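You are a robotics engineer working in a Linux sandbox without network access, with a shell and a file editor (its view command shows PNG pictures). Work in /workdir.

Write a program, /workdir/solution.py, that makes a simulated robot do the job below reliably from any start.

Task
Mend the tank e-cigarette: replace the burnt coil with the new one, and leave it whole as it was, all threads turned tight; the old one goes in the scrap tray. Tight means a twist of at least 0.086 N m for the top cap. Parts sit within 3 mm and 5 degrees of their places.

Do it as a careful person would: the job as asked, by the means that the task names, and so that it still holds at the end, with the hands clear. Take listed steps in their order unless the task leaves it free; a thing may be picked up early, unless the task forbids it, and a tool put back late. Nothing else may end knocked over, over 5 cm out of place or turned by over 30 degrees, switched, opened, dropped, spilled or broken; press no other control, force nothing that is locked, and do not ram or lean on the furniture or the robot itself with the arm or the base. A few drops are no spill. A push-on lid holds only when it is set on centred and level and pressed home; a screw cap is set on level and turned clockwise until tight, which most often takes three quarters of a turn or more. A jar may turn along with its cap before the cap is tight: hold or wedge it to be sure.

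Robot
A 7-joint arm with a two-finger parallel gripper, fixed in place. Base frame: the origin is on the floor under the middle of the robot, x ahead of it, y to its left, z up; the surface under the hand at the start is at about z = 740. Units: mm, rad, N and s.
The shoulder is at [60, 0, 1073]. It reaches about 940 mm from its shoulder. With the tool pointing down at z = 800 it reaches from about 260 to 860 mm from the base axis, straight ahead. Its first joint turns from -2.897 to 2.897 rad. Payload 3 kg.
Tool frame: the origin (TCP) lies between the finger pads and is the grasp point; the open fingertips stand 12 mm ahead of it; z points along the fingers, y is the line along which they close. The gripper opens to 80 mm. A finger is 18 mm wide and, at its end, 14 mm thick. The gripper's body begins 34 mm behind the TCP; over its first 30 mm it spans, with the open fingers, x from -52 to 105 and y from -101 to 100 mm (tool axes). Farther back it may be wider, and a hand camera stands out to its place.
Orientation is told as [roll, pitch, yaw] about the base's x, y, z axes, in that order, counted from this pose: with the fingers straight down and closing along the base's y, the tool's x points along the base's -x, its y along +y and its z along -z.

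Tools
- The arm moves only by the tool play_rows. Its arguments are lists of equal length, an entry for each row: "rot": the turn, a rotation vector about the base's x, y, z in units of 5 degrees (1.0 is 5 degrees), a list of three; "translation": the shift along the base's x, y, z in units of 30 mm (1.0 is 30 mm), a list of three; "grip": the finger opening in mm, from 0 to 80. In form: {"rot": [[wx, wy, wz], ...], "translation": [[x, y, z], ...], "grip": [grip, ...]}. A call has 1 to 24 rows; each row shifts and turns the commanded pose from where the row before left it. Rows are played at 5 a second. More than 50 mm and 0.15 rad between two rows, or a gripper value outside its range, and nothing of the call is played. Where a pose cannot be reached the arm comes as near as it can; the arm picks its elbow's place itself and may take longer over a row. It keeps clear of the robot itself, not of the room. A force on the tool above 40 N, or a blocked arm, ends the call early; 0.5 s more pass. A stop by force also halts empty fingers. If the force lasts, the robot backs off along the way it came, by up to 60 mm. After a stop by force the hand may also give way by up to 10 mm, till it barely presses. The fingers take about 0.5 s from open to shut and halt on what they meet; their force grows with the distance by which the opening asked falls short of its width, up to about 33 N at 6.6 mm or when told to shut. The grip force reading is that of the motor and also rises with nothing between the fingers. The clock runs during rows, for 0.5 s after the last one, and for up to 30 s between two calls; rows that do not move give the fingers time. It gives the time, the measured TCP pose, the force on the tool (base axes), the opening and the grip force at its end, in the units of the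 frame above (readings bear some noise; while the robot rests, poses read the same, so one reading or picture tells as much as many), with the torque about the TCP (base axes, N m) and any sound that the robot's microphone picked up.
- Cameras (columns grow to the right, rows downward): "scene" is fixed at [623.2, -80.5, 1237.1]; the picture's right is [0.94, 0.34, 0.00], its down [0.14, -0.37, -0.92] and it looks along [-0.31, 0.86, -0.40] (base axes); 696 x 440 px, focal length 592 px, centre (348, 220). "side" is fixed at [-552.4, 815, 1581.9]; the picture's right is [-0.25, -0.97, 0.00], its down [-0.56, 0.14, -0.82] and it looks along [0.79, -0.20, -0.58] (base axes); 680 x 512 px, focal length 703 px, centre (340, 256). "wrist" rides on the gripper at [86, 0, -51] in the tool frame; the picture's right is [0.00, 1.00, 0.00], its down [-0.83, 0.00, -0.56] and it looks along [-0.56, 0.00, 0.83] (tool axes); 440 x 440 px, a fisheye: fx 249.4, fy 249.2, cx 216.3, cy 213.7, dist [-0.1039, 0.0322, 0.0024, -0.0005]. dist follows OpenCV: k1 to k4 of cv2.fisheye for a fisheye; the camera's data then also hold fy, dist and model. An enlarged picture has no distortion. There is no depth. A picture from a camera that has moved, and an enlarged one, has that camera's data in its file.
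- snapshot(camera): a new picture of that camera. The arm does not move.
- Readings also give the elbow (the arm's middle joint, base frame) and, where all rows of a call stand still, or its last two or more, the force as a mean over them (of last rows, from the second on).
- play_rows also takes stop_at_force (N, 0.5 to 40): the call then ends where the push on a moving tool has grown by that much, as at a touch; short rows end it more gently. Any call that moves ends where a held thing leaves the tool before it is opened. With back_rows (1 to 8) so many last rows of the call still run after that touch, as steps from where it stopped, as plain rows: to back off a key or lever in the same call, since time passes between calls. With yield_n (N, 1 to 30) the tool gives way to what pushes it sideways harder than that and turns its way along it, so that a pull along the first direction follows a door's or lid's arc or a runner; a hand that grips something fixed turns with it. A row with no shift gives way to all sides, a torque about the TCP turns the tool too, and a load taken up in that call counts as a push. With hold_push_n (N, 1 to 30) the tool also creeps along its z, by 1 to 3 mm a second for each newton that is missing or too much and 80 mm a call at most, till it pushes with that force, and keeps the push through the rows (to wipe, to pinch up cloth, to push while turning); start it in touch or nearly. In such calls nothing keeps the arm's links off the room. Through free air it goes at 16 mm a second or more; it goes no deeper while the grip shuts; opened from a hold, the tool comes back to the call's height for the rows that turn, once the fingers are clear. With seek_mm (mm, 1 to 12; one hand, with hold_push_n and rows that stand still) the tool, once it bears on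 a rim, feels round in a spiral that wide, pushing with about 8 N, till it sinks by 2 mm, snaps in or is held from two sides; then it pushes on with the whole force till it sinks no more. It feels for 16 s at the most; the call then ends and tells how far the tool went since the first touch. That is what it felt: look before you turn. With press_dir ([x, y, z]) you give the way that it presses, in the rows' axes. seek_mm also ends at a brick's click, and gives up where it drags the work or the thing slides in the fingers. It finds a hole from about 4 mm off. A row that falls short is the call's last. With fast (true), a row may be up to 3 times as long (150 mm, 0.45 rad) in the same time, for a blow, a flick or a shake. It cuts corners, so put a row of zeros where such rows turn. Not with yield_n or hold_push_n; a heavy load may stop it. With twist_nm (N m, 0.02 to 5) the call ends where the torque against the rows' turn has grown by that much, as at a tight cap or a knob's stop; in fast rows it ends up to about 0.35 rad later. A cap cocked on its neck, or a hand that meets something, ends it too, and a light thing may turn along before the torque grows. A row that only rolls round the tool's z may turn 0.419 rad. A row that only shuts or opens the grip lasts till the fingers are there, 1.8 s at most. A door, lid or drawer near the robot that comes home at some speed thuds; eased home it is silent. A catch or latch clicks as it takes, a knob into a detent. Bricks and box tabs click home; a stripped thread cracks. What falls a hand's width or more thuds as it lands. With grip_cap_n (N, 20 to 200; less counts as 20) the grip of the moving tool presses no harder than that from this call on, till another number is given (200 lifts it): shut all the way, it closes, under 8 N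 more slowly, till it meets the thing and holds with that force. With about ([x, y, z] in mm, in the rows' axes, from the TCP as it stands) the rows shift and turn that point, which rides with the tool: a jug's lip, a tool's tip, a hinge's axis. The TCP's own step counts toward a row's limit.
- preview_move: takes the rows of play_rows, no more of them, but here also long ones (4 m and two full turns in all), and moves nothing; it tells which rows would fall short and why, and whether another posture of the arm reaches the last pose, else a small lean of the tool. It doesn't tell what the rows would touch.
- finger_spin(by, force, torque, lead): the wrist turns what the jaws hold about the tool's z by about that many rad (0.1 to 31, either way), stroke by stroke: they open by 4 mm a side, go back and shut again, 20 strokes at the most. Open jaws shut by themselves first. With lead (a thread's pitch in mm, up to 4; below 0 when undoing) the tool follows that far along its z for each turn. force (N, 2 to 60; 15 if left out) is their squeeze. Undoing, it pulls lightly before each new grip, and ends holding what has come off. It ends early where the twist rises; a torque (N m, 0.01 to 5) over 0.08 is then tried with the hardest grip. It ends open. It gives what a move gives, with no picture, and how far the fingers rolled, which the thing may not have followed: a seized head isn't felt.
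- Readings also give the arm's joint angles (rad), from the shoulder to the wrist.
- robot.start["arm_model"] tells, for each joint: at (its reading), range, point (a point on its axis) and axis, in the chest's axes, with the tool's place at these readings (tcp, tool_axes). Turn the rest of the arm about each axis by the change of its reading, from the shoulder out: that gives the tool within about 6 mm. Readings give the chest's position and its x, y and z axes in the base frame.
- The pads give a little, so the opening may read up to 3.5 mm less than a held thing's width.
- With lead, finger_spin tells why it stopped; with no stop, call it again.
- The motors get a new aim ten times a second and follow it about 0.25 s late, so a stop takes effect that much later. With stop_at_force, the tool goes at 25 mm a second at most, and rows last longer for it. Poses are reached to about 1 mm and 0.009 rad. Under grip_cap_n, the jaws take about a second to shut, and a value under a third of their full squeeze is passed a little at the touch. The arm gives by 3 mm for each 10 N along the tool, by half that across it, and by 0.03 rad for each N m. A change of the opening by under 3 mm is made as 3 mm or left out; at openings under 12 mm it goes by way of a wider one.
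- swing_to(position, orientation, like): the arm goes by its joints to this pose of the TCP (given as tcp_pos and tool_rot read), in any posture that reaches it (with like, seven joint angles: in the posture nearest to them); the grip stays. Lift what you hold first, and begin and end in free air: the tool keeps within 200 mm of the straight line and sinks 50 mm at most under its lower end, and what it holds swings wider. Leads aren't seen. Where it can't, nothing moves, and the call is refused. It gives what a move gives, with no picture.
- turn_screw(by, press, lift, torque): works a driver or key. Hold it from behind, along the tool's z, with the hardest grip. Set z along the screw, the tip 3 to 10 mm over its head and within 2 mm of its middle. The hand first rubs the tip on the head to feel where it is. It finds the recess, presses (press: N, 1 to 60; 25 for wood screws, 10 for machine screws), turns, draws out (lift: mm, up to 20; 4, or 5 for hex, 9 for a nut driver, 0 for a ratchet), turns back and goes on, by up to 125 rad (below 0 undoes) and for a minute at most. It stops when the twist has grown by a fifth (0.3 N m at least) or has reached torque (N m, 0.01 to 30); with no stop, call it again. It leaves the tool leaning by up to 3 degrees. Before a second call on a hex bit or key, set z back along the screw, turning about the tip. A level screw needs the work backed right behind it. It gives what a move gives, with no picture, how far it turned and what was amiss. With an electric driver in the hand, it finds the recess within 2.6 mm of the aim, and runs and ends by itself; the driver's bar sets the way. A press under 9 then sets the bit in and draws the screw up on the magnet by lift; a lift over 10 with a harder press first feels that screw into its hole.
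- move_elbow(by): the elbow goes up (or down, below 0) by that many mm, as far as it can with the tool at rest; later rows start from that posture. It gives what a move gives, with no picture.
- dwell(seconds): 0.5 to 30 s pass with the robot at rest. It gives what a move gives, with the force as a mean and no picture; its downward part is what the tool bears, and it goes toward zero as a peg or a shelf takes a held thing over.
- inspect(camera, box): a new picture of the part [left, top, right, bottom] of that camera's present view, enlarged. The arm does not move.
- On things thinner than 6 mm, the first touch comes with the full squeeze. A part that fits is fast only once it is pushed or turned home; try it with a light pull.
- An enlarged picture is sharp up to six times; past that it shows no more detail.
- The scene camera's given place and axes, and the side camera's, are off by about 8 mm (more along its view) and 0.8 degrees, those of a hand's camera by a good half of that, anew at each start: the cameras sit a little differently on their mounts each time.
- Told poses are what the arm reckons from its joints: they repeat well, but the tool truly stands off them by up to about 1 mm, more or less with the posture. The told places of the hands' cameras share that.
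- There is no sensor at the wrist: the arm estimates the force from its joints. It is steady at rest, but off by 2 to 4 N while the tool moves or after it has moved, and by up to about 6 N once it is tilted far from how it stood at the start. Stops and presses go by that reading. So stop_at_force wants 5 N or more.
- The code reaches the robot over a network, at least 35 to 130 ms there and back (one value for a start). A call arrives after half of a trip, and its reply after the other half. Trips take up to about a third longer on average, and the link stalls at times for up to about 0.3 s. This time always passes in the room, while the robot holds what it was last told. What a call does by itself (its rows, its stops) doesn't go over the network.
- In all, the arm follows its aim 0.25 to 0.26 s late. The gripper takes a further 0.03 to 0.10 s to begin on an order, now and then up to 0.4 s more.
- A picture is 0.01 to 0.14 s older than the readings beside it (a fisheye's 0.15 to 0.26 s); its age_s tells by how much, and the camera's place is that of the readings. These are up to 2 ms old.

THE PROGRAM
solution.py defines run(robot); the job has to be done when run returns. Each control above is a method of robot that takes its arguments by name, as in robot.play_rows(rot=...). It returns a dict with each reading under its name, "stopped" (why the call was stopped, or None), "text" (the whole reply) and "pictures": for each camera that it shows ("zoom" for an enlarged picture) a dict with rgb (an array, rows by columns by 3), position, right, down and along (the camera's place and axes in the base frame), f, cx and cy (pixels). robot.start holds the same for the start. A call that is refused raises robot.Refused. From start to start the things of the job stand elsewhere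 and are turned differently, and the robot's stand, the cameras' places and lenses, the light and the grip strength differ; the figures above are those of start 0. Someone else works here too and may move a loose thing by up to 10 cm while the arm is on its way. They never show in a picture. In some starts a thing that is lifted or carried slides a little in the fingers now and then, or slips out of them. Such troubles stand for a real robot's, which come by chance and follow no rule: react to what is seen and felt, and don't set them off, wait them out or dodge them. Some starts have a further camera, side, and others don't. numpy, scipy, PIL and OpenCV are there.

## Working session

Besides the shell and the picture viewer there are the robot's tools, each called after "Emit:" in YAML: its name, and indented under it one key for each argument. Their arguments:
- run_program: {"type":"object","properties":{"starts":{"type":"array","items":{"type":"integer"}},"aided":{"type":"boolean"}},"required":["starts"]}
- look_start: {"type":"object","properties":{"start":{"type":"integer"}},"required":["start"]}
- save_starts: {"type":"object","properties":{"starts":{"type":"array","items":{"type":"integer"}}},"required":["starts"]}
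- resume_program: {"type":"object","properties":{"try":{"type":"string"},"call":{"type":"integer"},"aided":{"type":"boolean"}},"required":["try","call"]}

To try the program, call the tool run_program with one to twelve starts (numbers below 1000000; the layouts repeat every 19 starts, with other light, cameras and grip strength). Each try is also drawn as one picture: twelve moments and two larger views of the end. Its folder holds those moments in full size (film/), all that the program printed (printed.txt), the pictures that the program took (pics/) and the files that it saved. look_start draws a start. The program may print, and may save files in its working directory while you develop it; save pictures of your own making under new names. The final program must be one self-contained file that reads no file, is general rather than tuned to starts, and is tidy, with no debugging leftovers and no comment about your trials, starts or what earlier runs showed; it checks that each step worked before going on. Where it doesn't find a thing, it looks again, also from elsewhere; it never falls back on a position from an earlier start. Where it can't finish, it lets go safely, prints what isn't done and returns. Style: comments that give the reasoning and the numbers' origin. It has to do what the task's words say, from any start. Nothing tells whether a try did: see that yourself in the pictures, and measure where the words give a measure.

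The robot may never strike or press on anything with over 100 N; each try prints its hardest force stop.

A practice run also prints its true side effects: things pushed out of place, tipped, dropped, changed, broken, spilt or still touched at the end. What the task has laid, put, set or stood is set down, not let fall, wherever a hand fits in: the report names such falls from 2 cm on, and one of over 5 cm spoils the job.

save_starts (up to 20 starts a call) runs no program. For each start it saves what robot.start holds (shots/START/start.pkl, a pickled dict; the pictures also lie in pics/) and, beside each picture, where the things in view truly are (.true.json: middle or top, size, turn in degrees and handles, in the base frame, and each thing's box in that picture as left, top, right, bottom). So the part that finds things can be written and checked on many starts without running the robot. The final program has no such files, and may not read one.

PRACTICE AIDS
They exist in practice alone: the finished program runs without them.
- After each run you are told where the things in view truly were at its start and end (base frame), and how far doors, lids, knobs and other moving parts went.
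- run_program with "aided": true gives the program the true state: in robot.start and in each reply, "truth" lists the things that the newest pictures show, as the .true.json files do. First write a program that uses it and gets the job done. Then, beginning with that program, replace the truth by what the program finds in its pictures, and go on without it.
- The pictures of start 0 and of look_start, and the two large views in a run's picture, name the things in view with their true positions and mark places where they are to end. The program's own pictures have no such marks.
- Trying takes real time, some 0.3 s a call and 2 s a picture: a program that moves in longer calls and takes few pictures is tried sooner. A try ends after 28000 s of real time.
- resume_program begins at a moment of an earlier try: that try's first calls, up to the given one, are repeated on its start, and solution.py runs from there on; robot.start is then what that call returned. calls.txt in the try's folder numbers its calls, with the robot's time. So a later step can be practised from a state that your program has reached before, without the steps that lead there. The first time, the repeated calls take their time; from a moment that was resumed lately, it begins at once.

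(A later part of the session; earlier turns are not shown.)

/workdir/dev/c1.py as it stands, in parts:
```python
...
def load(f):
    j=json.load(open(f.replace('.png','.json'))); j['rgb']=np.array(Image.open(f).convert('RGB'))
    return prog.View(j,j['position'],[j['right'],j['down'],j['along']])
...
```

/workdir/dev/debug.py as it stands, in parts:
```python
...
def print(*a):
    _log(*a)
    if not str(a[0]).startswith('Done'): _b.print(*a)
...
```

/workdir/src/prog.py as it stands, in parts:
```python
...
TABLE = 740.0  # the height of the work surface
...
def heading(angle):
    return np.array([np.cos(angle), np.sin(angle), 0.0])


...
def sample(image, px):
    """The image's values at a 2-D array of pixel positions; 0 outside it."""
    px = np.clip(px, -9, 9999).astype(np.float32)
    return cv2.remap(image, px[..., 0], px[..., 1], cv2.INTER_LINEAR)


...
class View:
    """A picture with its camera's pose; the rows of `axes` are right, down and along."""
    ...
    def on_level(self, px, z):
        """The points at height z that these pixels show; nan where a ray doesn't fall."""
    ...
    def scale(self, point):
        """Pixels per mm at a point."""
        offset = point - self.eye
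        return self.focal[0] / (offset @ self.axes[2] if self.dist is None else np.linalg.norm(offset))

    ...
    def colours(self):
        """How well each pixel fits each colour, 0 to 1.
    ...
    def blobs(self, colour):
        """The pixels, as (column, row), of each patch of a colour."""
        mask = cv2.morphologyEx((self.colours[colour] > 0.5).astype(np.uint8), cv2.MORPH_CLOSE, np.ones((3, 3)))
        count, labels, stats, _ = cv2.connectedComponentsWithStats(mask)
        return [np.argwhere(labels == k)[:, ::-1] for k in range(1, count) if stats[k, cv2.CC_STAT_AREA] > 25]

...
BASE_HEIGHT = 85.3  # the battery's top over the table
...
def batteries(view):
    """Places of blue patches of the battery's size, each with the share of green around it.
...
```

```bash
cd /workdir; sed -n 860,1359p src/prog.py
```

```text
            except Mishap:
                self.arm.lower(max(1.0, self.arm.p[2] - TABLE - 12), 6, step=8)
        self.arm.let_go()
        self.arm.go(self.arm.p + 45 * UP)

    # ---- getting about

    def travel(self, p, yaw, pitch=0.0):
        """Go up, across and down, at the lowest height at which the hand and its load clear everything."""
        arm = self.arm
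        body = hand_points(round(max(arm.grip, arm.opening)))
        if arm.part:
            body = np.r_[body, arm.part.surface(arm.held)]
        for level in np.arange(max(arm.p[2], p[2]), TABLE + 500, 10):
            start, end = np.r_[arm.p[:2], level], np.r_[p[:2], level]
            corners = [(start, arm.yaw, arm.pitch), (end, yaw, pitch)]
            if (arm.pitch > 1) != (pitch > 1):
                corners.insert(1, ((start + end) / 2, azimuth(p) + YAW_BEFORE_LEVEL, 0.0))
            across = [corners[0]] + arm.way(corners, step=12)
            if level > TABLE + 310 or all(self.room.clearance(q + body @ tool_axes(*angles).T) > 8 for q, *angles in across):
                break
        if arm.follow(arm.way([(arm.p, arm.yaw, arm.pitch), *corners, (np.array(p, float), yaw, pitch)])):
            raise Mishap("the arm was stopped on its way")

    def overviews(self, centre):
        """Carry the camera to three places over a point, high above the leaflet's board."""
        for ahead, left in ((-110, 0), (20, 130), (20, -130)):
            yaw = azimuth(centre)
            p = np.r_[(centre + ahead * heading(yaw) + left * heading(yaw + np.pi / 2))[:2], TABLE + 320]
            if self.arm.p[2] < p[2] - 5:
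                self.arm.go(np.r_[self.arm.p[:2], p[2]])
            if self.arm.pitch > 1:
                self.arm.go(self.arm.p, azimuth(self.arm.p) + YAW_BEFORE_LEVEL, 0.0)
            self.arm.go(p, yaw, 0.0, step=40)
            yield self.eye.snapshot()

    # ---- finding things

    def survey(self):
        pictures = self.robot.start["pictures"].values()
        views = [View(pic, pic["position"], [pic["right"], pic["down"], pic["along"]]) for pic in pictures]
        hints = sorted((each for view in views for each in batteries(view)), key=lambda each: -each[0])
        # Failing those, look along the arc that the arm reaches.
        for hint in [point for _, point in hints[:4]] + [600 * heading(a) for a in (0.5, -0.3, 1.3, -1.1)]:
            if self.find_tank(hint):
                break
        else:
            raise Stuck("no e-cigarette in sight")
        for view in self.overviews(self.room.base):
            self.room.add(view, self.eye)
            self.spot_tray(view)
        # Open nothing before the spare is known to be there.
        self.find(NEW_COIL)

    def find_tank(self, hint):
        for view in self.overviews(hint):
            if not self.eye.calibrate():
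                continue
            for _, point in batteries(view)[:2]:
                # The tank stands 9 mm off the battery's middle, and the blue patch gives that to 15 mm.
                cap = self.eye.locate(CAP, [Pose([*point[:2], TABLE + BASE_HEIGHT + CAP.seat])], 28, tilt=0.01)
                if cap:
                    self.room = self.eye.room = Room(np.r_[cap.foot[:2], TABLE + BASE_HEIGHT])
                    return True
        return False

    def spot_tray(self, view):
        """Note the tray's outline if the picture shows the whole of it, 110 by 80 mm and 22 high."""
        for px in view.blobs("orange"):
            rim = view.on_level(px, TABLE + 15)
            if np.isfinite(rim).all():
                middle, sides, angle = cv2.minAreaRect(rim[:, :2].astype(np.float32))
                if 68 < min(sides) < 105 and 95 < max(sides) < 135 and np.hypot(*(middle - self.room.base[:2])) < 450:
                    self.tray = cv2.boxPoints((middle, (80, 110) if sides[0] < sides[1] else (110, 80), angle))
                    return True
        return False

    def in_tray(self, point):
        return self.tray is not None and cv2.pointPolygonTest(self.tray, point[:2].tolist(), False) > 0

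    def on_table(self, part, point, reach, strict=False):
        """Look from here for a part that rests near a point. Returns its guise and its pose, or None."""
        for guise in guises(part):
            guesses = resting_poses(guise, point, TRAY_FLOOR if self.in_tray(point) else TABLE)
            pose = self.eye.locate(guise, guesses, reach, tilt=0.03, strict=strict)
            if pose:
                return guise, pose
        return None

    def look_closely(self, part, point):
        """As on_table, from right above the point: from the arm's side, or else from left or right."""
        self.arm.grip = 60
        for swing in (0, 1.2, -1.2):
            yaw = azimuth(point) + swing
            hovers = [np.r_[point[:2], TABLE + height] for height in (150, 200, 250, 330)]
            self.travel(next((p for p in hovers if self.room.hand_clearance(p, yaw, 0, 60) > 8), hovers[-1]), yaw)
            found = self.on_table(part, point, 14, strict=True)
            if found:
                self.room.loose[found[0]] = found[1]
                return found
        return None

    def find(self, part):
        """Search the table for a part: first around the tank, then farther out."""
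        room, yaw = self.room, azimuth(self.room.base)
        self.blocked.clear()
        for centre in [room.base] + [room.base + 230 * heading(yaw + a) for a in (np.pi, 1.9, -1.9)]:
            others = [other.middle(pose) for other, pose in room.loose.items()]
            for view in self.overviews(centre):
                self.spot_tray(view)
                spots = [spot for spot in room.odd_spots(view, self.eye, part)
                         if all(np.hypot(*(spot - other)[:2]) > 15 for other in others)]
                for spot in spots[:8]:
                    rough = self.on_table(part, spot, 0.4 * part.length + 4)
                    if rough:
                        found = self.look_closely(part, rough[0].middle(rough[1]))
                        if found:
                            return found
                        others.append(spot)
                        break
        raise Stuck(f"the {part.name} is nowhere in sight")

    def where(self, part):
        """Look where a part was last seen, or else search for it; the hand ends right above it."""
        last = [guise.middle(self.room.loose.pop(guise)) for guise in guises(part) if guise in self.room.loose]
        return (last and self.look_closely(part, last[0])) or self.find(part)

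    def on_tank(self, part):
        """Hover over the tank and look for a part on it. Returns its guise and its pose, or None."""
        room = self.room
        room.stack = guises(part)[0].top + 5  # it may stand proud
        self.arm.grip = 44
        self.travel(room.base + (room.stack + 25) * UP, azimuth(room.base))
        for guise in guises(part):
            pose = self.eye.locate(guise, [Pose(room.base + (part.seat + rise) * UP) for rise in (0, 1.5, 3, 5)], 5)
            if pose:
                return guise, pose
        room.stack = part.after.top
        return None

    # ---- taking and setting down

    def hand_for(self, part, pose, grasp):
        """The TCP, yaw, pitch and opening for a grasp."""
        if stands(pose):
            pads, yaw = part.middle(pose) + (part.hold - part.length / 2) * UP, azimuth(pose.foot) + grasp.swing
        else:
            pads = pose.at(part.hold) if abs(np.sin(grasp.swing)) < 0.4 else part.middle(pose)
            yaw = np.arctan2(-pose.axis[1], -pose.axis[0]) + grasp.swing
        # The last joint's range is one full turn, with its middle 0.7 rad to the left of the arm.
        yaw = wrap_near(yaw, azimuth(pads) + 0.7)
        R = tool_axes(yaw, grasp.pitch)
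        p, outside = pads - R @ GROOVES, part.surface(pose)
        # The fingertips stay 1.8 mm over the table: the hand's height is good to 1 mm, and the table is hard.
        p[2] += max(0.0, outside[:, 2].min() + 1.8 - (p + hand_points(0) @ R.T)[:, 2].min())
        return p, yaw, grasp.pitch, np.ptp(outside @ R[:, 1]) + 14

    def choose_grasp(self, part, pose):
        """The plainest grasp that has room and is in reach. A part can go on the tank in the first one."""
        def oddness(grasp):
            askew = 0 if stands(pose) else abs(np.sin(2 * grasp.swing))
            return 0.1 * abs(grasp.swing) + 2 * abs(grasp.pitch) + 2 * askew

        grasps = sorted((Grasp(k * np.pi / 12, pitch) for k in range(-11, 13) for pitch in (0, 0.25, -0.25, 0.5, -0.5)),
                        key=oddness)
        hands = {grasp: self.hand_for(part, pose, grasp) for grasp in grasps if (part, grasp) not in self.blocked}
        # The map errs on the safe side, so in the end it is worth feeling the way down.
        for low_things, margin in ((True, 6), (True, 2), (False, 3)):
            for grasp, hand in hands.items():
                if self.room.hand_clearance(*hand, low_things) > margin and self.arm.reaches(*hand[:3]):
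                    return grasp
        raise Stuck(f"the hand has no room to take the {part.name}")

    def grab(self, part, pose, grasp):
        """Come down on a part from 40 mm above it, looking on the way, and shut the fingers."""
        arm = self.arm
        p, yaw, pitch, arm.grip = self.hand_for(part, pose, grasp)
        self.travel(p + 40 * UP, yaw, pitch)
        for above, reach in ((40, 10), (0, 4)):
            turned = [pose.moved(0, turn(a * UP), part.middle(pose)) for a in (-0.2, -0.1, 0.1, 0.2)]
            seen = self.eye.locate(part, [pose] + ([] if stands(pose) else turned), reach)
            # From low down the holder may hide it, but by then the fingers stand around it.
            if above and not seen:
                self.blocked.add((part, grasp))
                raise Mishap(f"the {part.name} isn't where it was")
            pose = seen or pose
            p, new_yaw, _, _ = self.hand_for(part, pose, grasp)
            yaw = wrap_near(new_yaw, yaw)
            if above:
                arm.go(np.r_[p[:2], arm.p[2]], yaw, pitch)
                if arm.lower(arm.p[2] - p[2] - 1, 9, step=5):
                    self.blocked.add((part, grasp))
                    raise Mishap(f"the hand met something on its way down to the {part.name}")
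        arm.go_exactly(p, yaw, pitch, 0.9)
        arm.set_grip(0, grip_cap_n=part.squeeze)
        # Shutting centres the part between the pads, and may square it to them either way.
        held = pose.moved(-arm.R.T @ arm.p, arm.R.T)
        for keep in np.array([[1, 0, 1], [0, 1, 0], [1, 1, 1]]):
            axis = unit(held.axis * keep)
            squared = Pose(part.middle(held) * [1, 0, 1] - axis * part.length / 2, axis)
            if axis @ held.axis > 0.4 and -4 < arm.opening - np.ptp(part.surface(squared)[:, 1]) < 1.5:
                arm.part, arm.held = part, squared
                return
        raise Mishap(f"the fingers missed the {part.name}")

    def pick_up(self, part):
        """Take a part from the table, as it lies. Returns whether it can go on the tank in this grasp."""
        part, pose = self.where(part)
        view = self.eye.snapshot()
        self.room.refresh(view, self.eye)
        self.room.forget(part, pose, view)
        if part is GLASS and not stands(pose) and self.choose_grasp(part, pose) != (0, 0):
            pose = part.flipped(pose)  # its ends are alike
        grasp = self.choose_grasp(part, pose)
        self.grab(part, pose, grasp)
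        self.blocked.clear()
        self.arm.go(self.arm.p + 12 * UP)
        return grasp.pitch == 0 and (pose.axis[2] > 0.8 if stands(pose) else grasp.swing == 0)

    def pitch_to_rest(self):
        """The hand's pitch at which the held part stands upright, lies level, or else will fall on its side."""
        x, y, z = self.arm.held.axis
        upright = np.arctan2(x, -z)
        if abs(y) > 0.7:
            return self.arm.pitch
        for pitch in (upright, wrap_near(upright - np.pi / 2, 0), wrap_near(upright + np.pi / 2, 0)):
            if abs(pitch) < 0.8:
                return pitch
        # It is upside down. It tips over from 0.5 rad, and the palm meets the table at 0.8.
        return 0.72

    def set_down(self, places, low_things=True):
        """Set the held part down at the first of these places where the hand has room."""
        arm, part = self.arm, self.arm.part
        self.eye.check_grip()
        pitch = self.pitch_to_rest()

        def hand_at(place, yaw):
            pose = arm.held.moved(0, tool_axes(yaw, pitch))
            return place - np.r_[part.middle(pose)[:2], part.surface(pose)[:, 2].min()]

        swings = [s * a for a in np.arange(0, 2, np.pi / 8) for s in (1, -1)]
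        options = ((place, azimuth(place) + swing) for place in places for swing in swings)
        place, yaw = next(((place, yaw) for place, yaw in options if self.room.hand_clearance(
            hand_at(place, yaw), yaw, pitch, arm.opening + 16, low_things) > 5), (None, None))
        if place is None:
            raise Mishap(f"there is no room to set the {part.name} down")
        self.travel(hand_at(place, yaw) + (12 if low_things else 30) * UP, yaw, pitch)
        self.eye.check_grip()
        pitch = self.pitch_to_rest()
        p = hand_at(place, yaw)
        arm.go(p + 10 * UP, yaw, pitch)
        for _ in range(3):
            # The reading may jump by 4 N as a move begins, which can end it early.
            arm.lower(arm.p[2] - p[2] + 1, 6)
            if arm.p[2] < p[2] + 1.5:
                break
        else:
            raise Mishap(f"something lies under the {part.name}")
        self.room.loose[part] = arm.carried
        arm.let_go()
        arm.go(arm.p + 40 * UP)

    def park(self):
        """Set the held part down on bare table near the tank, out of the way of what is still to come."""
        room, part = self.room, self.arm.part
        yaw = azimuth(room.base)
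        if self.arm.pitch < 1:
            room.refresh(self.eye.snapshot(), self.eye)
        keep_off = [(other.middle(pose), 70) for other, pose in room.loose.items()]
        # Only the cap stands high enough to meet the palm as it takes a coil, or the level wrist.
        keep_off += [(pose.foot, 135) for other, pose in room.loose.items() if {part, other} == {CAP, NEW_COIL}]
        if part is CAP:
            keep_off += [(room.base - back * heading(yaw + LEVEL_YAW + np.pi), 80) for back in (120, 200, 280)]
        near = 100 if stands(self.arm.carried) else 160  # a lying part may have to be taken at any yaw
        places = [np.r_[(room.base + r * heading(yaw + np.pi + s * a))[:2], TABLE]
                  for r in range(near, 300, 25) for a in np.arange(0, 1.8, 0.25) for s in (-1, 1)]
        self.set_down([p for p in places if room.lookup(room.to_low, p)[0] > 35
                       and all(np.linalg.norm((p - q)[:2]) > gap for q, gap in keep_off)])

    # ---- taking the tank apart

    def take_off(self, part, put_away):
        def attempt():
            found = self.on_tank(part)
            if found:
                if part.seat not in self.home:
                    self.home[part.seat] = found[1].foot
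                    self.room.base = np.r_[found[1].foot[:2], self.room.base[2]]
                self.lift_off(*found)
                put_away()
            elif part.seat in self.home:
                self.where(part)  # it got away in an earlier try
            return part.seat in self.home

        self.tries(f"take off the {part.name}", attempt)

    def lift_off(self, part, pose):
        """Take a part that is on the tank, free it and lift it 10 mm clear."""
        arm, room = self.arm, self.room
        self.grab(part, pose, Grasp(0, 0))
        if part in CAPS:
            self.unscrew()
        elif part is GLASS:
            if not self.comes_free(arm.p):
                self.twist_out()
        else:
            self.twist_out()
        room.stack = part.after.top
        arm.go(arm.p + (room.base[2] + room.stack + 10 - arm.carried.foot[2]) * UP, step=10)

    def comes_free(self, seated_at):
        """Lift the held part 8 mm off its seat and see whether the rest stays down; if not, set it back.

        The battery stands loose in its holder, 25 mm deep, and comes along with a part that holds on.
        """
        arm, below = self.arm, landmark(self.arm.part)
        arm.go(seated_at + 8 * UP, step=4)
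        at_rest = self.room.base + below.seat * UP
        seen = self.eye.locate(below, [Pose(at_rest + rise * UP) for rise in range(11)], 2)
        if seen and seen.foot[2] < at_rest[2] + 2.5:
            return True
        arm.lower(arm.p[2] - seated_at[2], 8)
        return False

    def unscrew(self):
        """The thread is 2.5 turns long. finger_spin's light pull may lift the battery and end it early."""
        arm = self.arm
        seated_at = arm.p
        for _ in range(8):
            if "come off" in arm.spin(by=-20, force=25, lead=-THREAD_PITCH):
                arm.set_grip(0, grip_cap_n=CAP.squeeze)
                if self.comes_free(seated_at + 2.5 * THREAD_PITCH * UP):
                    return
                arm.lower(arm.p[2] - seated_at[2], 6, step=1.0)
        arm.let_go()
        raise Mishap("the cap didn't come off its thread")

    def twist_out(self):
        """Free a part from an O-ring that holds more than the battery weighs.

        Twisted to and fro under a slight lift, a coil creeps out by 2 mm a rad.
        """
        arm = self.arm
        p, yaw = arm.p, arm.yaw
        for _ in range(3):
            for stroke in range(1, 9):
                arm.go(p + min(1.5 + stroke, 8) * UP, yaw + stroke % 2, 0.0)
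            if self.comes_free(p):
                return
        name = arm.part.name
        arm.let_go()
        raise Mishap(f"the {name} sticks fast")

    def look_at_tray(self, pitch=0.0):
        """The tray is loose, so look at it afresh from close by. Returns its middle."""
        def look():
            middle = self.tray.mean(0)
            self.travel(np.r_[middle, max(self.arm.p[2], TABLE + 130)], azimuth(middle), pitch)
            return self.spot_tray(self.eye.snapshot())

        if self.tray is None or not look():
            if not any(self.spot_tray(view) for view in self.overviews(self.room.base)):
                raise Stuck("the scrap tray is nowhere in sight")
            look()
        return np.r_[self.tray.mean(0), TRAY_FLOOR]

    def into_tray(self):
        middle = self.look_at_tray(self.pitch_to_rest())
        # The arm reaches 785 mm from its shoulder here, and the fingers have 16 mm to spare in the tray.
        nearer = np.clip(np.linalg.norm(middle[:2] - SHOULDER) - 785, 0, 16)
        self.set_down([middle - nearer * heading(azimuth(middle))], low_things=False)

    def scrap_old_coil(self):
        def lies_in_tray():
            return self.in_tray(OLD_COIL.middle(self.room.loose[OLD_COIL]))

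        def attempt():
            self.look_at_tray()
            if OLD_COIL in self.room.loose and lies_in_tray() or self.where(OLD_COIL) and lies_in_tray():
                return True
            self.pick_up(OLD_COIL)
            self.into_tray()
            return False

        self.take_off(OLD_COIL, self.into_tray)
        self.tries("put the burnt coil in the tray", attempt)

    # ---- building the tank up

    def put_on(self, part, maybe_on=False):
        """Put a part on the tank until it is seen to sit right. Returns the guise in which it does."""
        room, arm = self.room, self.arm
        tight = False

        def attempt():
            nonlocal part, maybe_on, tight
            found = self.on_tank(part) if maybe_on else None
            if found:
                part = found[0]
                if self.seated(*found) and (tight or part not in CAPS):
                    room.stack = part.top
                    return True
                self.lift_off(*found)
            else:
                maybe_on = False
                if not self.pick_up(part):
                    self.park()
                    return False
            maybe_on, tight = True, False
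            self.mount()
            if part in CAPS:
                self.screw_tight()
                tight = True
            return False

        self.tries(f"put the {part.name} on", attempt)
        return part

    def seated(self, part, pose):
        """Whether a part sits as it did before, well within the 3 mm and 5 degrees that the task allows.

        A coil that isn't pushed home stands 4 mm proud, and a cap that is two turns short 1.7 mm.
        """
        off = pose.foot - self.home[part.seat]
        return np.hypot(*off[:2]) < 2.5 and off[2] < 1.3 and pose.axis[2] > np.cos(np.radians(4))

    def mount(self):
        """Bring the held part over the tank, line it up by sight and lower it home."""
        arm, room, eye, part = self.arm, self.room, self.eye, self.arm.part
        below = landmark(part)

        def hand_at(foot):
            pitch = np.arctan2(arm.held.axis[0], -arm.held.axis[2])
            yaw = azimuth(foot) + (LEVEL_YAW if pitch > 1 else 0)
            return foot - tool_axes(yaw, pitch) @ arm.held.foot, yaw, pitch

        eye.check_grip()
        # From 30 mm over the stack the camera sees its top past the held part.
        self.travel(*hand_at(room.base + (room.stack + 30) * UP))
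        for _ in range(3):
            arm.go(*hand_at(room.base + (room.stack + 30) * UP))
            seen = eye.locate(below, [Pose(room.base + below.seat * UP)], 5, tilt=0.01)
            if seen is None:
                raise Mishap(f"the {below.name} can't be made out under the {part.name}")
            base = seen.foot - below.seat * UP
            arm.go(*hand_at(base + (room.stack + 4) * UP))
            if not eye.check_grip():
                raise Mishap(f"the {part.name} can't be made out in the fingers")
            arm.go_exactly(*hand_at(base + (room.stack + 4) * UP), 0.5)
            if self.push_home(base[2] + part.seat):
                # Only a hand that points down along the cap can go on to turn it.
                if part not in CAPS or abs(arm.pitch) > 0.03:
                    arm.let_go()
                    arm.go(arm.p + 25 * UP)
                return
        raise Mishap(f"the {part.name} doesn't go home")

    def push_home(self, seat):
        """Lower the held part toward a height; returns whether it has gone in far enough to stay."""
        arm, part = self.arm, self.arm.part
        if part in CAPS:
            seat += 2.3  # it comes to rest on the start of its thread
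        # A push fit's O-ring takes some 12 N. The arm gives by 3 mm for each 10 N.
        for force in (7, 7) if part in (GLASS, *CAPS) else (15, 25):
            arm.lower(arm.carried.foot[2] - seat + force / 3, force, step=1.0)
            if arm.carried.foot[2] < seat + 1.3:
                return True
        return part not in CAPS and arm.carried.foot[2] < seat + 4.5

    def screw_tight(self):
        arm = self.arm
        if not arm.part:
            found = self.on_tank(CAP)
            if not found:
                raise Mishap("the cap didn't stay on the tank")
            self.grab(*found, Grasp(0, 0))
        arm.part = None  # finger_spin ends open
        for _ in range(5):
            if "twist at the wrist rose" in arm.spin(by=20, force=25, torque=TIGHT, lead=THREAD_PITCH):
                arm.set_grip(44)
                return
        raise Mishap("the cap turns without getting tight")

    def close_tank(self):
        self.home[MOUTHPIECE.seat] = self.home[CAP.seat] + (MOUTHPIECE.seat - CAP.seat) * UP
        self.put_on(MOUTHPIECE, maybe_on=self.put_on(CAP) is CAP)

    def stand_clear(self):
        self.free_hand()
        self.arm.go(np.r_[self.arm.p[:2], max(self.arm.p[2], TABLE + 300)])


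def run(robot):
    job = Job(robot)
    try:
        job.mend()
    except (Stuck, Mishap, robot.Refused) as reason:
        print(f"Stopped: {reason}. Not done: {'; '.join(job.to_do)}.")
    job.stand_clear()
```

```bash
cd /workdir; cat dev/rp.py; cat dev/debug.py; cat dev/mk.sh; ls runs/033_start20 runs/033_start20/pics | head -60; cat runs/033_start20/log.txt | head -40
```

```text
"""offline replay helpers"""
import sys,pickle,glob,cv2,numpy as np
sys.path.insert(0,'/workdir/src'); import prog; from prog import *
np.set_printoptions(suppress=True,precision=2,linewidth=200)
PARTS={p.name:p for p in (BASE,NEW_COIL,OLD_COIL,GLASS,CAP,BARE_CAP,MOUTHPIECE)}
class FA: pass
def view_of(d,eye=None,axes=None):
    pic=dict(d['pic']); pic['rgb']=cv2.imdecode(d['png'],1)
    return View(pic,d['eye'] if eye is None else eye,d['axes'] if axes is None else axes,d['gain'])
def eye_of(d):
    a=FA(); a.p,a.R,a.opening=d['p'],d['R'],d['opening']; a.part=PARTS.get(d.get('part'))
    if a.part: a.held=Pose(*d['held']); a.carried=a.held.moved(a.p,a.R)
    e=Eye.__new__(Eye); e.arm=a; e.at=d['at']; e.axes=d['cam']; e.room=None
    if d.get('base') is not None: e.room=FA(); e.room.base=d['base']
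    return e
def L(f): return pickle.load(open(f,'rb'))


# ======== development only ========
import time as _t
_N=[0]; _J=[None]
import builtins as _b
def _log(*a):
    with open('log.txt','a') as f: _b.print(*a,file=f)
def print(*a):
    _log(*a)
    if not str(a[0]).startswith('Done'): _b.print(*a)
import pickle as _pk
_vi=View.__init__
def _vinit(self,pic,*a,**k):
    _vi(self,pic,*a,**k); self.raw=pic
View.__init__=_vinit
_ji=Job.__init__
def _jinit(self,robot):
    _J[0]=self; _ji(self,robot)
Job.__init__=_jinit
_bf=best_fit
def best_fit(view, model, guesses, frame, reach, slack, screen):
    t=_t.process_time(); fit=_bf(view, model, guesses, frame, reach, slack, screen); _N[0]+=1
    name=getattr(model,'name','fingers')
    _log('   fit%03d %-10s n=%d reach=%.0f foot %s axis %s edges %.2f colour %.2f  (%.1f px/mm, %.1fs)'%(_N[0],name,len(guesses),reach,fit.pose.foot.round(2),fit.pose.axis.round(3),fit.edges,fit.colour,view.scale(fit.pose.foot),_t.process_time()-t))
    im=(255*np.clip(view.rgb/220,0,1)**.75).astype(np.uint8)[:,:,::-1].copy()
    for p in view.project(model.drawing(fit.pose,view,screen)[0]):
        if abs(p).max()<2000: cv2.circle(im,tuple(np.round(p*16).astype(int)),12,(0,255,255),-1,cv2.LINE_AA,4)
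    cv2.putText(im,'%d %s %.2f %.2f'%(_N[0],name,fit.edges,fit.colour),(4,434),0,.6,(255,255,255),2)
    cv2.imwrite('fit%03d.jpg'%_N[0],im)
    j=_J[0]; a=j.arm; P=lambda q: None if q is None else (q.foot,q.axis,q.side)
    _pk.dump(dict(png=cv2.imencode('.png',view.raw['rgb'])[1],pic={k:v for k,v in view.raw.items() if k!='rgb'},eye=view.eye,axes=view.axes,gain=view.gain,name=name,
        guesses=[P(g) for g in guesses],frame=frame,reach=reach,slack=slack,fit=P(fit.pose),edges=fit.edges,colour=fit.colour,p=a.p,R=a.R,opening=a.opening,
        part=a.part and a.part.name,held=P(a.held),base=j.room and j.room.base,truth=dict(j.robot.truth),at=j.eye.at,cam=j.eye.axes),open('fit%03d.pkl'%_N[0],'wb'))
    return fit
class _Spy:
    def __init__(s,r): s.r=r; s.start=r.start; s.Refused=r.Refused; s.n=0; s.truth={}
    def __getattr__(s,k):
        f=getattr(s.r,k)
        def call(**a):
            r=f(**a); s.n+=1
            for t in r.get('truth') or []: s.truth[t['name']]=t
            if 'tcp_pos' in r and k not in('inspect','snapshot'):
                o={x:y for x,y in a.items() if x not in('rot','translation','grip')}
                extra=' '.join(l for l in r['text'].split('\n') if not l.startswith(('time_s','tcp_pos','tool_rot','wrist_force','torque','opening','gripper_force','joint','elbow','chest','mean force')))
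                _log('%3d t=%.0f %s n=%d %s p=%s q7=%.2f o=%.1f F=%s %s'%(s.n,r['time_s'],k[:6],len(a.get('grip',[])),o or '',r['tcp_pos'],r['joint angles'][6],r['opening'],r['wrist_force'],extra[:260]))
            return r
        return call
_cg=Eye.check_grip
def _check(self):
    ok=_cg(self); _log('      held',self.arm.held.foot.round(2),self.arm.held.axis.round(3),ok); return ok
Eye.check_grip=_check
_cal=Eye.calibrate
def _calib(self):
    ok=_cal(self); _log('      camera',self.at.round(2),np.degrees(Rotation.from_matrix(self.axes@CAMERA_AXES.T).as_rotvec()).round(2),ok); return ok
Eye.calibrate=_calib
_add=Room.add
def _add2(self,view,eye):
    _add(self,view,eye); cv2.imwrite('map.png',np.dstack([(self.to_tall<0)*255,self.bare*120,(self.to_low<0)*200]).astype(np.uint8)[::-1])
Room.add=_add2
_run=run
def run(robot):
    np.set_printoptions(suppress=True)
    _run(_Spy(robot))
#!/bin/sh
cd /workdir; cat src/prog.py dev/debug.py > solution.py; python -c "import solution"
runs/033_start20:
calls.txt
film
film.png
fit001.jpg
fit001.pkl
fit002.jpg
fit002.pkl
fit003.jpg
fit003.pkl
fit004.jpg
fit004.pkl
fit005.jpg
fit005.pkl
fit006.jpg
fit006.pkl
fit007.jpg
fit007.pkl
fit008.jpg
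fit008.pkl
fit009.jpg
fit009.pkl
fit010.jpg
fit010.pkl
fit011.jpg
fit011.pkl
fit012.jpg
fit012.pkl
fit013.jpg
fit013.pkl
fit014.jpg
fit014.pkl
fit015.jpg
fit015.pkl
fit016.jpg
fit016.pkl
fit017.jpg
fit017.pkl
fit018.jpg
fit018.pkl
fit019.jpg
fit019.pkl
fit020.jpg
fit020.pkl
fit021.jpg
fit021.pkl
fit022.jpg
fit022.pkl
fit023.jpg
fit023.pkl
fit024.jpg
fit024.pkl
fit025.jpg
fit025.pkl
fit026.jpg
fit026.pkl
fit027.jpg
fit027.pkl
fit028.jpg
fit028.pkl
  1 t=3 play_r n=11  p=[357.1, 424.4, 1060.0] q7=-0.02 o=80.0 F=[-1.1, 1.5, 0.9] 
  3 t=4 play_r n=3  p=[357.1, 424.5, 1060.0] q7=-0.02 o=44.0 F=[-1.0, 1.6, 1.1] 
   fit001 fingers    n=37 reach=16 foot [ 355.81  421.26 1063.7 ] axis [ 0.    -0.003 -1.   ] edges 0.96 colour 0.73  (1.2 px/mm, 0.6s)
   fit002 fingers    n=3 reach=2 foot [ 356.84  424.37 1060.27] axis [-0.001 -0.002 -1.   ] edges 0.96 colour 0.86  (2.9 px/mm, 0.1s)
      camera [ 82.35   0.83 -47.02] [ 0.01 -0.13 -0.49] True
  6 t=7 play_r n=6  p=[323.8, 606.4, 1059.5] q7=0.28 o=44.0 F=[0.0, 0.3, -0.3] 
  8 t=8 play_r n=3  p=[324.0, 606.2, 1059.9] q7=0.28 o=44.0 F=[-0.1, 0.7, -0.2] 
   fit003 fingers    n=37 reach=16 foot [ 324.13  606.22 1059.59] axis [ 0.003  0.001 -1.   ] edges 0.91 colour 0.82  (1.2 px/mm, 0.6s)
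   fit004 fingers    n=3 reach=2 foot [ 323.92  606.22 1060.24] axis [ 0.003  0.002 -1.   ] edges 0.97 colour 0.90  (2.9 px/mm, 0.1s)
      camera [ 82.42   1.04 -46.98] [ 0.02 -0.09 -0.69] True
 11 t=12 play_r n=8  p=[538.3, 457.5, 1060.3] q7=-0.15 o=44.0 F=[0.8, 0.0, -0.2] 
 13 t=14 play_r n=3  p=[538.3, 457.5, 1060.3] q7=-0.15 o=44.0 F=[0.8, 0.0, -0.3] 
   fit005 fingers    n=37 reach=16 foot [ 538.71  457.94 1059.85] axis [ 0.004 -0.001 -1.   ] edges 0.93 colour 0.76  (1.2 px/mm, 0.6s)
   fit006 fingers    n=3 reach=2 foot [ 537.9   457.09 1060.74] axis [ 0.001  0.002 -1.   ] edges 0.97 colour 0.81  (3.0 px/mm, 0.1s)
      camera [ 82.45   0.93 -47.  ] [ 0.01 -0.11 -0.59] True
 16 t=17 play_r n=8  p=[432.5, 229.0, 1059.8] q7=-0.02 o=44.0 F=[-0.1, 1.0, 0.1] 
 18 t=18 play_r n=3  p=[432.7, 229.4, 1059.9] q7=-0.02 o=44.0 F=[-0.1, 0.9, 0.2] 
   fit007 fingers    n=37 reach=16 foot [ 432.78  229.32 1059.75] axis [-0.005 -0.002 -1.   ] edges 0.93 colour 0.66  (1.2 px/mm, 0.6s)
   fit008 fingers    n=3 reach=2 foot [ 432.52  229.44 1060.07] axis [-0.008  0.003 -1.   ] edges 0.95 colour 0.81  (2.9 px/mm, 0.1s)
      camera [ 82.34   0.89 -46.99] [ 0.01 -0.14 -0.61] True
 21 t=21 play_r n=6  p=[475.6, 409.4, 1060.1] q7=0.25 o=44.0 F=[1.7, -0.7, -0.6] 
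 23 t=22 play_r n=3  p=[475.7, 408.9, 1060.5] q7=0.25 o=44.0 F=[-0.1, -0.2, -1.2] 
   fit009 fingers    n=37 reach=16 foot [ 475.88  408.79 1060.26] axis [ 0.006 -0.002 -1.   ] edges 1.00 colour 0.86  (1.2 px/mm, 0.5s)
   fit010 fingers    n=3 reach=2 foot [ 475.59  409.01 1060.71] axis [ 0.007 -0.004 -1.   ] edges 1.00 colour 0.93  (2.9 px/mm, 0.1s)
      camera [ 82.41   0.8  -47.02] [ 0.01 -0.17 -0.51] True
 26 t=25 play_r n=8  p=[611.2, 187.2, 1059.3] q7=-0.23 o=44.0 F=[0.9, 0.9, 2.0] 
 28 t=27 play_r n=3  p=[611.0, 187.6, 1059.5] q7=-0.23 o=44.0 F=[1.1, 1.1, 1.5] 
   fit011 fingers    n=37 reach=16 foot [ 610.97  187.49 1059.3 ] axis [-0.001  0.005 -1.   ] edges 0.88 colour 0.76  (1.2 px/mm, 0.5s)
   fit012 fingers    n=3 reach=2 foot [ 611.    187.71 1059.72] axis [ 0.001  0.002 -1.   ] edges 0.93 colour 0.71  (2.9 px/mm, 0.1s)
      camera [ 82.38   0.66 -47.01] [ 0.01 -0.22 -0.43] True
 31 t=30 play_r n=10  p=[468.9, -141.7, 1060.5] q7=0.08 o=44.0 F=[0.6, 1.2, -0.5] 
 33 t=31 play_r n=3  p=[468.9, -141.9, 1060.4] q7=0.08 o=44.0 F=[1.0, 0.9, -0.6] 
   fit013 fingers    n=37 reach=16 foot [ 468.86 -142.12 1060.31] axis [-0.006 -0.003 -1.   ] edges 0.95 colour 0.54  (1.2 px/mm, 0.6s)
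   fit014 fingers    n=3 reach=2 foot [ 468.93 -141.68 1060.54] axis [-0.005  0.001 -1.   ] edges 0.90 colour 0.87  (2.9 px/mm, 0.1s)
      camera [ 82.37   0.74 -46.95] [ 0.01 -0.23 -0.55] True
 36 t=34 play_r n=6  p=[635.1, -60.4, 1060.1] q7=0.22 o=44.0 F=[-2.7, -0.9, 0.1] 
 38 t=35 play_r n=3  p=[634.8, -60.7, 1060.2] q7=0.22 o=44.0 F=[-3.0, -1.0, 0.3] 
   fit015 fingers    n=37 reach=16 foot [ 634.71  -60.85 1059.9 ] axis [ 0.004  0.003 -1.   ] edges 0.97 colour 0.67  (1.2 px/mm, 0.5s)
   fit016 fingers    n=3 reach=2 foot [ 634.93  -60.58 1060.43] axis [ 0.003 -0.    -1.   ] edges 0.96 colour 0.74  (2.9 px/mm, 0.1s)
      camera [ 82.41   0.75 -47.02] [ 0.01 -0.22 -0.53] True
```

```bash
cd /workdir; ls runs/033_start20/pics | head -20; ls runs/033_start29/pics | head; cat dev/mont.py; A=$(ls runs/033_start20/pics/*_wrist.png | head -3); B=$(ls runs/033_start29/pics/*_wrist.png | head -3); python dev/mont.py /tmp/m.png 3 0.8 $A $B
```

```text
000_scene.json
000_scene.png
000_side.json
000_side.png
000_wrist.json
000_wrist.png
002_wrist.json
002_wrist.png
004_zoom.json
004_zoom.png
005_zoom.json
005_zoom.png
008_wrist.json
008_wrist.png
010_zoom.json
010_zoom.png
011_zoom.json
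011_zoom.png
014_wrist.json
014_wrist.png
000_scene.json
000_scene.png
000_side.json
000_side.png
000_wrist.json
000_wrist.png
003_wrist.json
003_wrist.png
005_zoom.json
005_zoom.png
import sys,cv2,numpy as np,glob,os
# usage: mont.py out cols scale files...
out,cols,sc=sys.argv[1],int(sys.argv[2]),float(sys.argv[3]); fs=sys.argv[4:]
ims=[cv2.imread(f) for f in fs]
ims=[cv2.resize(i,None,fx=sc,fy=sc,interpolation=cv2.INTER_AREA if sc<1 else cv2.INTER_CUBIC) for i in ims]
h=max(i.shape[0] for i in ims);w=max(i.shape[1] for i in ims)
ims=[np.pad(i,((0,h-i.shape[0]),(0,w-i.shape[1]),(0,0))) for i in ims]
for f,i in zip(fs,ims): cv2.putText(i,'/'.join([f.split('/')[-3][:14] if f.count('/')>1 else '',os.path.basename(f)[:-4]]),(3,14),0,0.45,(0,255,255),1)
while len(ims)%cols: ims.append(np.zeros_like(ims[0]))
cv2.imwrite(out,np.vstack([np.hstack(ims[r:r+cols]) for r in range(0,len(ims),cols)]))
```

View /tmp/m.png

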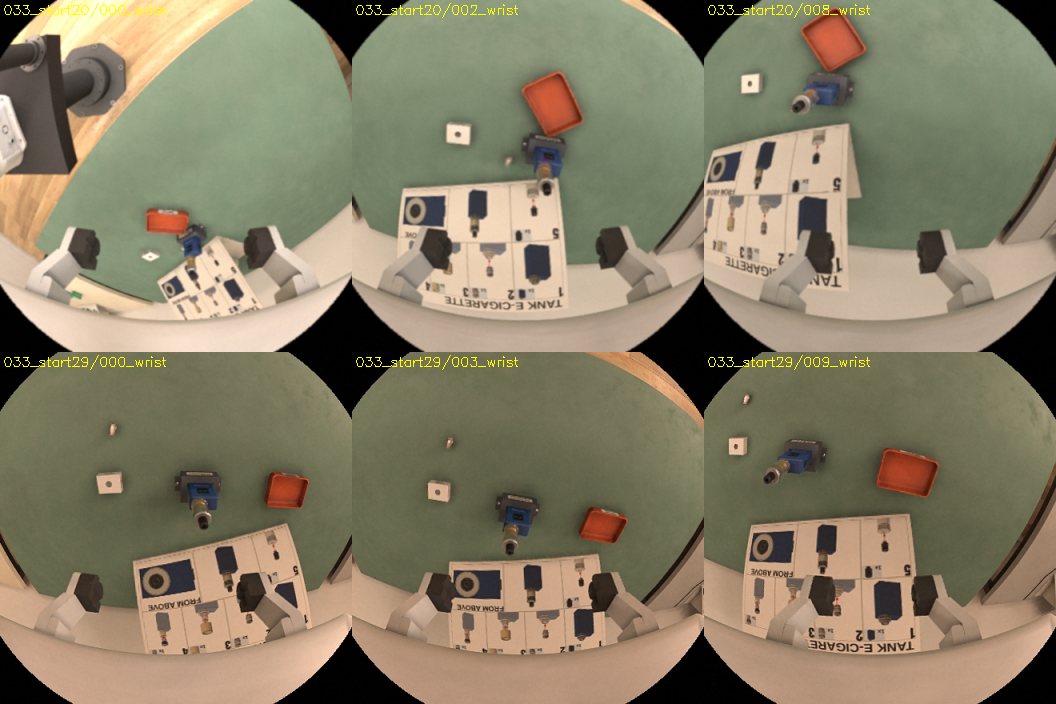

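```bash
cd /workdir; cat runs/033_start20/pics/002_wrist.json | head -50 | tr -d '\n '; echo; cat > dev/t12.py <<'E'
import sys,json,glob; sys.path.insert(0,'/workdir/dev')
from rp import *
def vw(f,gain=1.0):
    pic=json.load(open(f[:-4]+'.json')); pic['rgb']=cv2.imread(f)[:,:,::-1].copy()
    return View(pic,pic['position'],[pic['right'],pic['down'],pic['along']],gain)
if __name__=='__main__':
  for f in sys.argv[1:]:
    v=vw(f); print(f,v.gain)
    for px in v.blobs('blue'):
        point = v.on_level(px.mean(0), TABLE + 0.75 * BASE_HEIGHT)[0]
        if np.isfinite(point).all():
            sc=v.scale(point)
            ring = px.mean(0) + np.array([[r * sc * heading(a)[:2] for a in np.arange(0, 6.2, 0.2)] for r in (50, 65)])
            print('  ',point,len(px),len(px)/sc**2,sample(v.colours["green"], ring).mean())
    print(batteries(v))
E
python dev/t12.py runs/033_start20/pics/002_wrist.png runs/033_start20/pics/008_wrist.png runs/033_start29/pics/003_wrist.png runs/033_start29/pics/009_wrist.png; grep -v fingers runs/033_start29/log.txt | head -30
```

```text
{"position":[307.9,352.6,1111.6],"right":[-0.8184,0.5747,0.0025],"down":[0.4773,0.677,0.5602],"along":[0.3203,0.4596,-0.8283],"f":249.4,"cx":216.3,"cy":213.7,"fy":249.2,"dist":[-0.1039,0.0322,0.0024,-0.0005],"model":"fisheye","age_s":0.226}
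runs/033_start20/pics/002_wrist.png 1.0
   [369.74 516.24 803.98] 180 362.4123537102008 0.011843973
[]
runs/033_start20/pics/008_wrist.png 1.0
[]
runs/033_start29/pics/003_wrist.png 1.0
   [580.75 103.44 803.98] 331 703.9195234780416 0.0
[]
runs/033_start29/pics/009_wrist.png 1.0
   [585.26 129.71 803.98] 41 75.37224614548468 0.0
[]
  1 t=1 play_r n=2  p=[528.6, 53.7, 1060.1] q7=0.11 o=79.9 F=[-0.3, -0.2, -1.0] 
  2 t=2 play_r n=3  p=[471.5, 92.4, 1059.7] q7=-0.02 o=79.9 F=[1.7, -0.8, -1.2] 
  4 t=4 play_r n=3  p=[471.6, 92.3, 1059.7] q7=-0.02 o=43.9 F=[1.7, -0.8, -1.2] 
      camera [ 86.6    2.3  -55.64] [ 0.01 -0.07 -0.45] True
  7 t=6 play_r n=6  p=[569.9, 248.8, 1060.8] q7=0.24 o=43.9 F=[0.2, 0.8, -1.2] 
  9 t=8 play_r n=3  p=[569.8, 248.3, 1060.9] q7=0.24 o=43.9 F=[0.3, 0.8, -1.3] 
      camera [ 86.62   2.24 -55.64] [ 0.   -0.08 -0.43] True
 12 t=11 play_r n=8  p=[626.2, -6.2, 1059.7] q7=-0.24 o=43.9 F=[0.1, 0.4, -0.7] 
 14 t=12 play_r n=3  p=[626.4, -6.3, 1059.7] q7=-0.24 o=43.9 F=[0.0, -0.2, -0.6] 
      camera [ 86.67   2.14 -55.65] [ 0.01 -0.13 -0.41] True
 17 t=14 play_r n=5  p=[493.1, 57.0, 1060.1] q7=-0.02 o=43.9 F=[0.9, 1.0, -1.2] 
 19 t=16 play_r n=3  p=[493.5, 56.9, 1060.2] q7=-0.02 o=43.9 F=[1.0, 1.0, -1.2] 
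      camera [ 86.64   2.09 -55.62] [ 0.01 -0.16 -0.42] True
 22 t=18 play_r n=6  p=[604.8, 203.7, 1060.3] q7=0.25 o=43.9 F=[0.2, 0.1, -1.1] 
 24 t=19 play_r n=3  p=[604.7, 203.6, 1060.3] q7=0.25 o=43.9 F=[0.3, 0.1, -0.9] 
      camera [ 86.39   2.13 -55.62] [-0.01 -0.17 -0.53] True
 27 t=22 play_r n=8  p=[639.4, -55.1, 1060.4] q7=-0.22 o=43.9 F=[0.8, -0.6, -1.0] 
 29 t=24 play_r n=3  p=[639.4, -55.1, 1060.4] q7=-0.22 o=43.9 F=[0.8, -0.7, -1.1] 
      camera [ 86.57   2.06 -55.66] [ 0.   -0.19 -0.5 ] True
 32 t=27 play_r n=10  p=[432.7, 230.5, 1060.8] q7=-0.09 o=43.9 F=[0.5, 0.4, -0.4] 
 34 t=28 play_r n=3  p=[433.0, 230.2, 1060.7] q7=-0.09 o=43.9 F=[0.5, 0.4, -0.4] 
      camera [ 86.57   2.11 -55.63] [ 0.   -0.19 -0.54] True
 37 t=31 play_r n=6  p=[475.9, 409.2, 1059.5] q7=0.27 o=43.9 F=[-0.5, 0.8, -1.0] 
 39 t=32 play_r n=3  p=[475.8, 408.8, 1059.6] q7=0.27 o=43.9 F=[-0.5, 0.9, -0.9] 
      camera [ 86.49   1.98 -55.62] [-0.   -0.23 -0.43] True
 42 t=35 play_r n=8  p=[611.6, 187.7, 1059.8] q7=-0.20 o=43.9 F=[-0.1, -0.3, -0.6] 
 44 t=36 play_r n=3  p=[611.7, 187.7, 1059.8] q7=-0.20 o=43.9 F=[0.1, -0.9, -1.0] 
      camera [ 86.63   2.12 -55.65] [ 0.01 -0.19 -0.56] True
 47 t=40 play_r n=10  p=[469.7, -141.7, 1060.2] q7=0.03 o=43.9 F=[0.9, -0.6, -0.4] 
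 49 t=41 play_r n=3  p=[469.6, -141.7, 1060.2] q7=0.03 o=43.9 F=[0.8, -0.6, -0.3] 
```

Emit:
save_starts:
  starts: [500,501,502,503,504,505,506,507,508,509,510,511,512,513,514,515,516,517,518,519]

```text
shots/500: start.pkl, pics/000_scene.true.json, pics/000_wrist.true.json, pics/000_side.true.json
shots/501: start.pkl, pics/000_scene.true.json, pics/000_wrist.true.json, pics/000_side.true.json
shots/502: start.pkl, pics/000_scene.true.json, pics/000_wrist.true.json, pics/000_side.true.json
shots/503: start.pkl, pics/000_scene.true.json, pics/000_wrist.true.json, pics/000_side.true.json
shots/504: start.pkl, pics/000_scene.true.json, pics/000_wrist.true.json, pics/000_side.true.json
shots/505: start.pkl, pics/000_scene.true.json, pics/000_wrist.true.json, pics/000_side.true.json
shots/506: start.pkl, pics/000_scene.true.json, pics/000_wrist.true.json, pics/000_side.true.json
shots/507: start.pkl, pics/000_scene.true.json, pics/000_wrist.true.json, pics/000_side.true.json
shots/508: start.pkl, pics/000_scene.true.json, pics/000_wrist.true.json, pics/000_side.true.json
shots/509: start.pkl, pics/000_scene.true.json, pics/000_wrist.true.json, pics/000_side.true.json
shots/510: start.pkl, pics/000_scene.true.json, pics/000_wrist.true.json, pics/000_side.true.json
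shots/511: start.pkl, pics/000_scene.true.json, pics/000_wrist.true.json, pics/000_side.true.json
shots/512: start.pkl, pics/000_scene.true.json, pics/000_wrist.true.json, pics/000_side.true.json
shots/513: start.pkl, pics/000_scene.true.json, pics/000_wrist.true.json, pics/000_side.true.json
shots/514: start.pkl, pics/000_scene.true.json, pics/000_wrist.true.json, pics/000_side.true.json
shots/515: start.pkl, pics/000_scene.true.json, pics/000_wrist.true.json, pics/000_side.true.json
shots/516: start.pkl, pics/000_scene.true.json, pics/000_wrist.true.json, pics/000_side.true.json
shots/517: start.pkl, pics/000_scene.true.json, pics/000_wrist.true.json, pics/000_side.true.json
shots/518: start.pkl, pics/000_scene.true.json, pics/000_wrist.true.json, pics/000_side.true.json
shots/519: start.pkl, pics/000_scene.true.json, pics/000_wrist.true.json, pics/000_side.true.json
```

Emit:
save_starts:
  starts: [520,521,522,523,524,525,526,527,528,529,530,531,532,533,534,535,536,537,538,539]

```text
shots/520: start.pkl, pics/000_scene.true.json, pics/000_wrist.true.json, pics/000_side.true.json
shots/521: start.pkl, pics/000_scene.true.json, pics/000_wrist.true.json, pics/000_side.true.json
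shots/522: start.pkl, pics/000_scene.true.json, pics/000_wrist.true.json, pics/000_side.true.json
shots/523: start.pkl, pics/000_scene.true.json, pics/000_wrist.true.json, pics/000_side.true.json
shots/524: start.pkl, pics/000_scene.true.json, pics/000_wrist.true.json, pics/000_side.true.json
shots/525: start.pkl, pics/000_scene.true.json, pics/000_wrist.true.json, pics/000_side.true.json
shots/526: start.pkl, pics/000_scene.true.json, pics/000_wrist.true.json, pics/000_side.true.json
shots/527: start.pkl, pics/000_scene.true.json, pics/000_wrist.true.json, pics/000_side.true.json
shots/528: start.pkl, pics/000_scene.true.json, pics/000_wrist.true.json, pics/000_side.true.json
shots/529: start.pkl, pics/000_scene.true.json, pics/000_wrist.true.json, pics/000_side.true.json
shots/530: start.pkl, pics/000_scene.true.json, pics/000_wrist.true.json, pics/000_side.true.json
shots/531: start.pkl, pics/000_scene.true.json, pics/000_wrist.true.json, pics/000_side.true.json
shots/532: start.pkl, pics/000_scene.true.json, pics/000_wrist.true.json, pics/000_side.true.json
shots/533: start.pkl, pics/000_scene.true.json, pics/000_wrist.true.json, pics/000_side.true.json
shots/534: start.pkl, pics/000_scene.true.json, pics/000_wrist.true.json, pics/000_side.true.json
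shots/535: start.pkl, pics/000_scene.true.json, pics/000_wrist.true.json, pics/000_side.true.json
shots/536: start.pkl, pics/000_scene.true.json, pics/000_wrist.true.json, pics/000_side.true.json
shots/537: start.pkl, pics/000_scene.true.json, pics/000_wrist.true.json, pics/000_side.true.json
shots/538: start.pkl, pics/000_scene.true.json, pics/000_wrist.true.json, pics/000_side.true.json
shots/539: start.pkl, pics/000_scene.true.json, pics/000_wrist.true.json, pics/000_side.true.json
```

```bash
cd /workdir; ls shots | tr '\n' ' '; ls shots/500 shots/500/pics; df -h /workdir | tail -1; du -sh runs
```

```text
0 1 10 1000 11 12 13 14 15 16 17 18 19 2 20 21 22 23 24 25 26 27 28 29 3 30 31 32 33 34 35 36 37 4 5 500 501 502 503 504 505 506 507 508 509 510 511 512 513 514 515 516 517 518 519 520 521 522 523 524 525 526 527 528 529 530 531 532 533 534 535 536 537 538 539 6 7 8 9 shots/500:
pics
start.pkl

shots/500/pics:
000_scene.json
000_scene.png
000_scene.true.json
000_side.json
000_side.png
000_side.true.json
000_wrist.json
000_wrist.png
000_wrist.true.json
/dev/vda        252G  3.6G   78G   5% /
1.9G	runs
```

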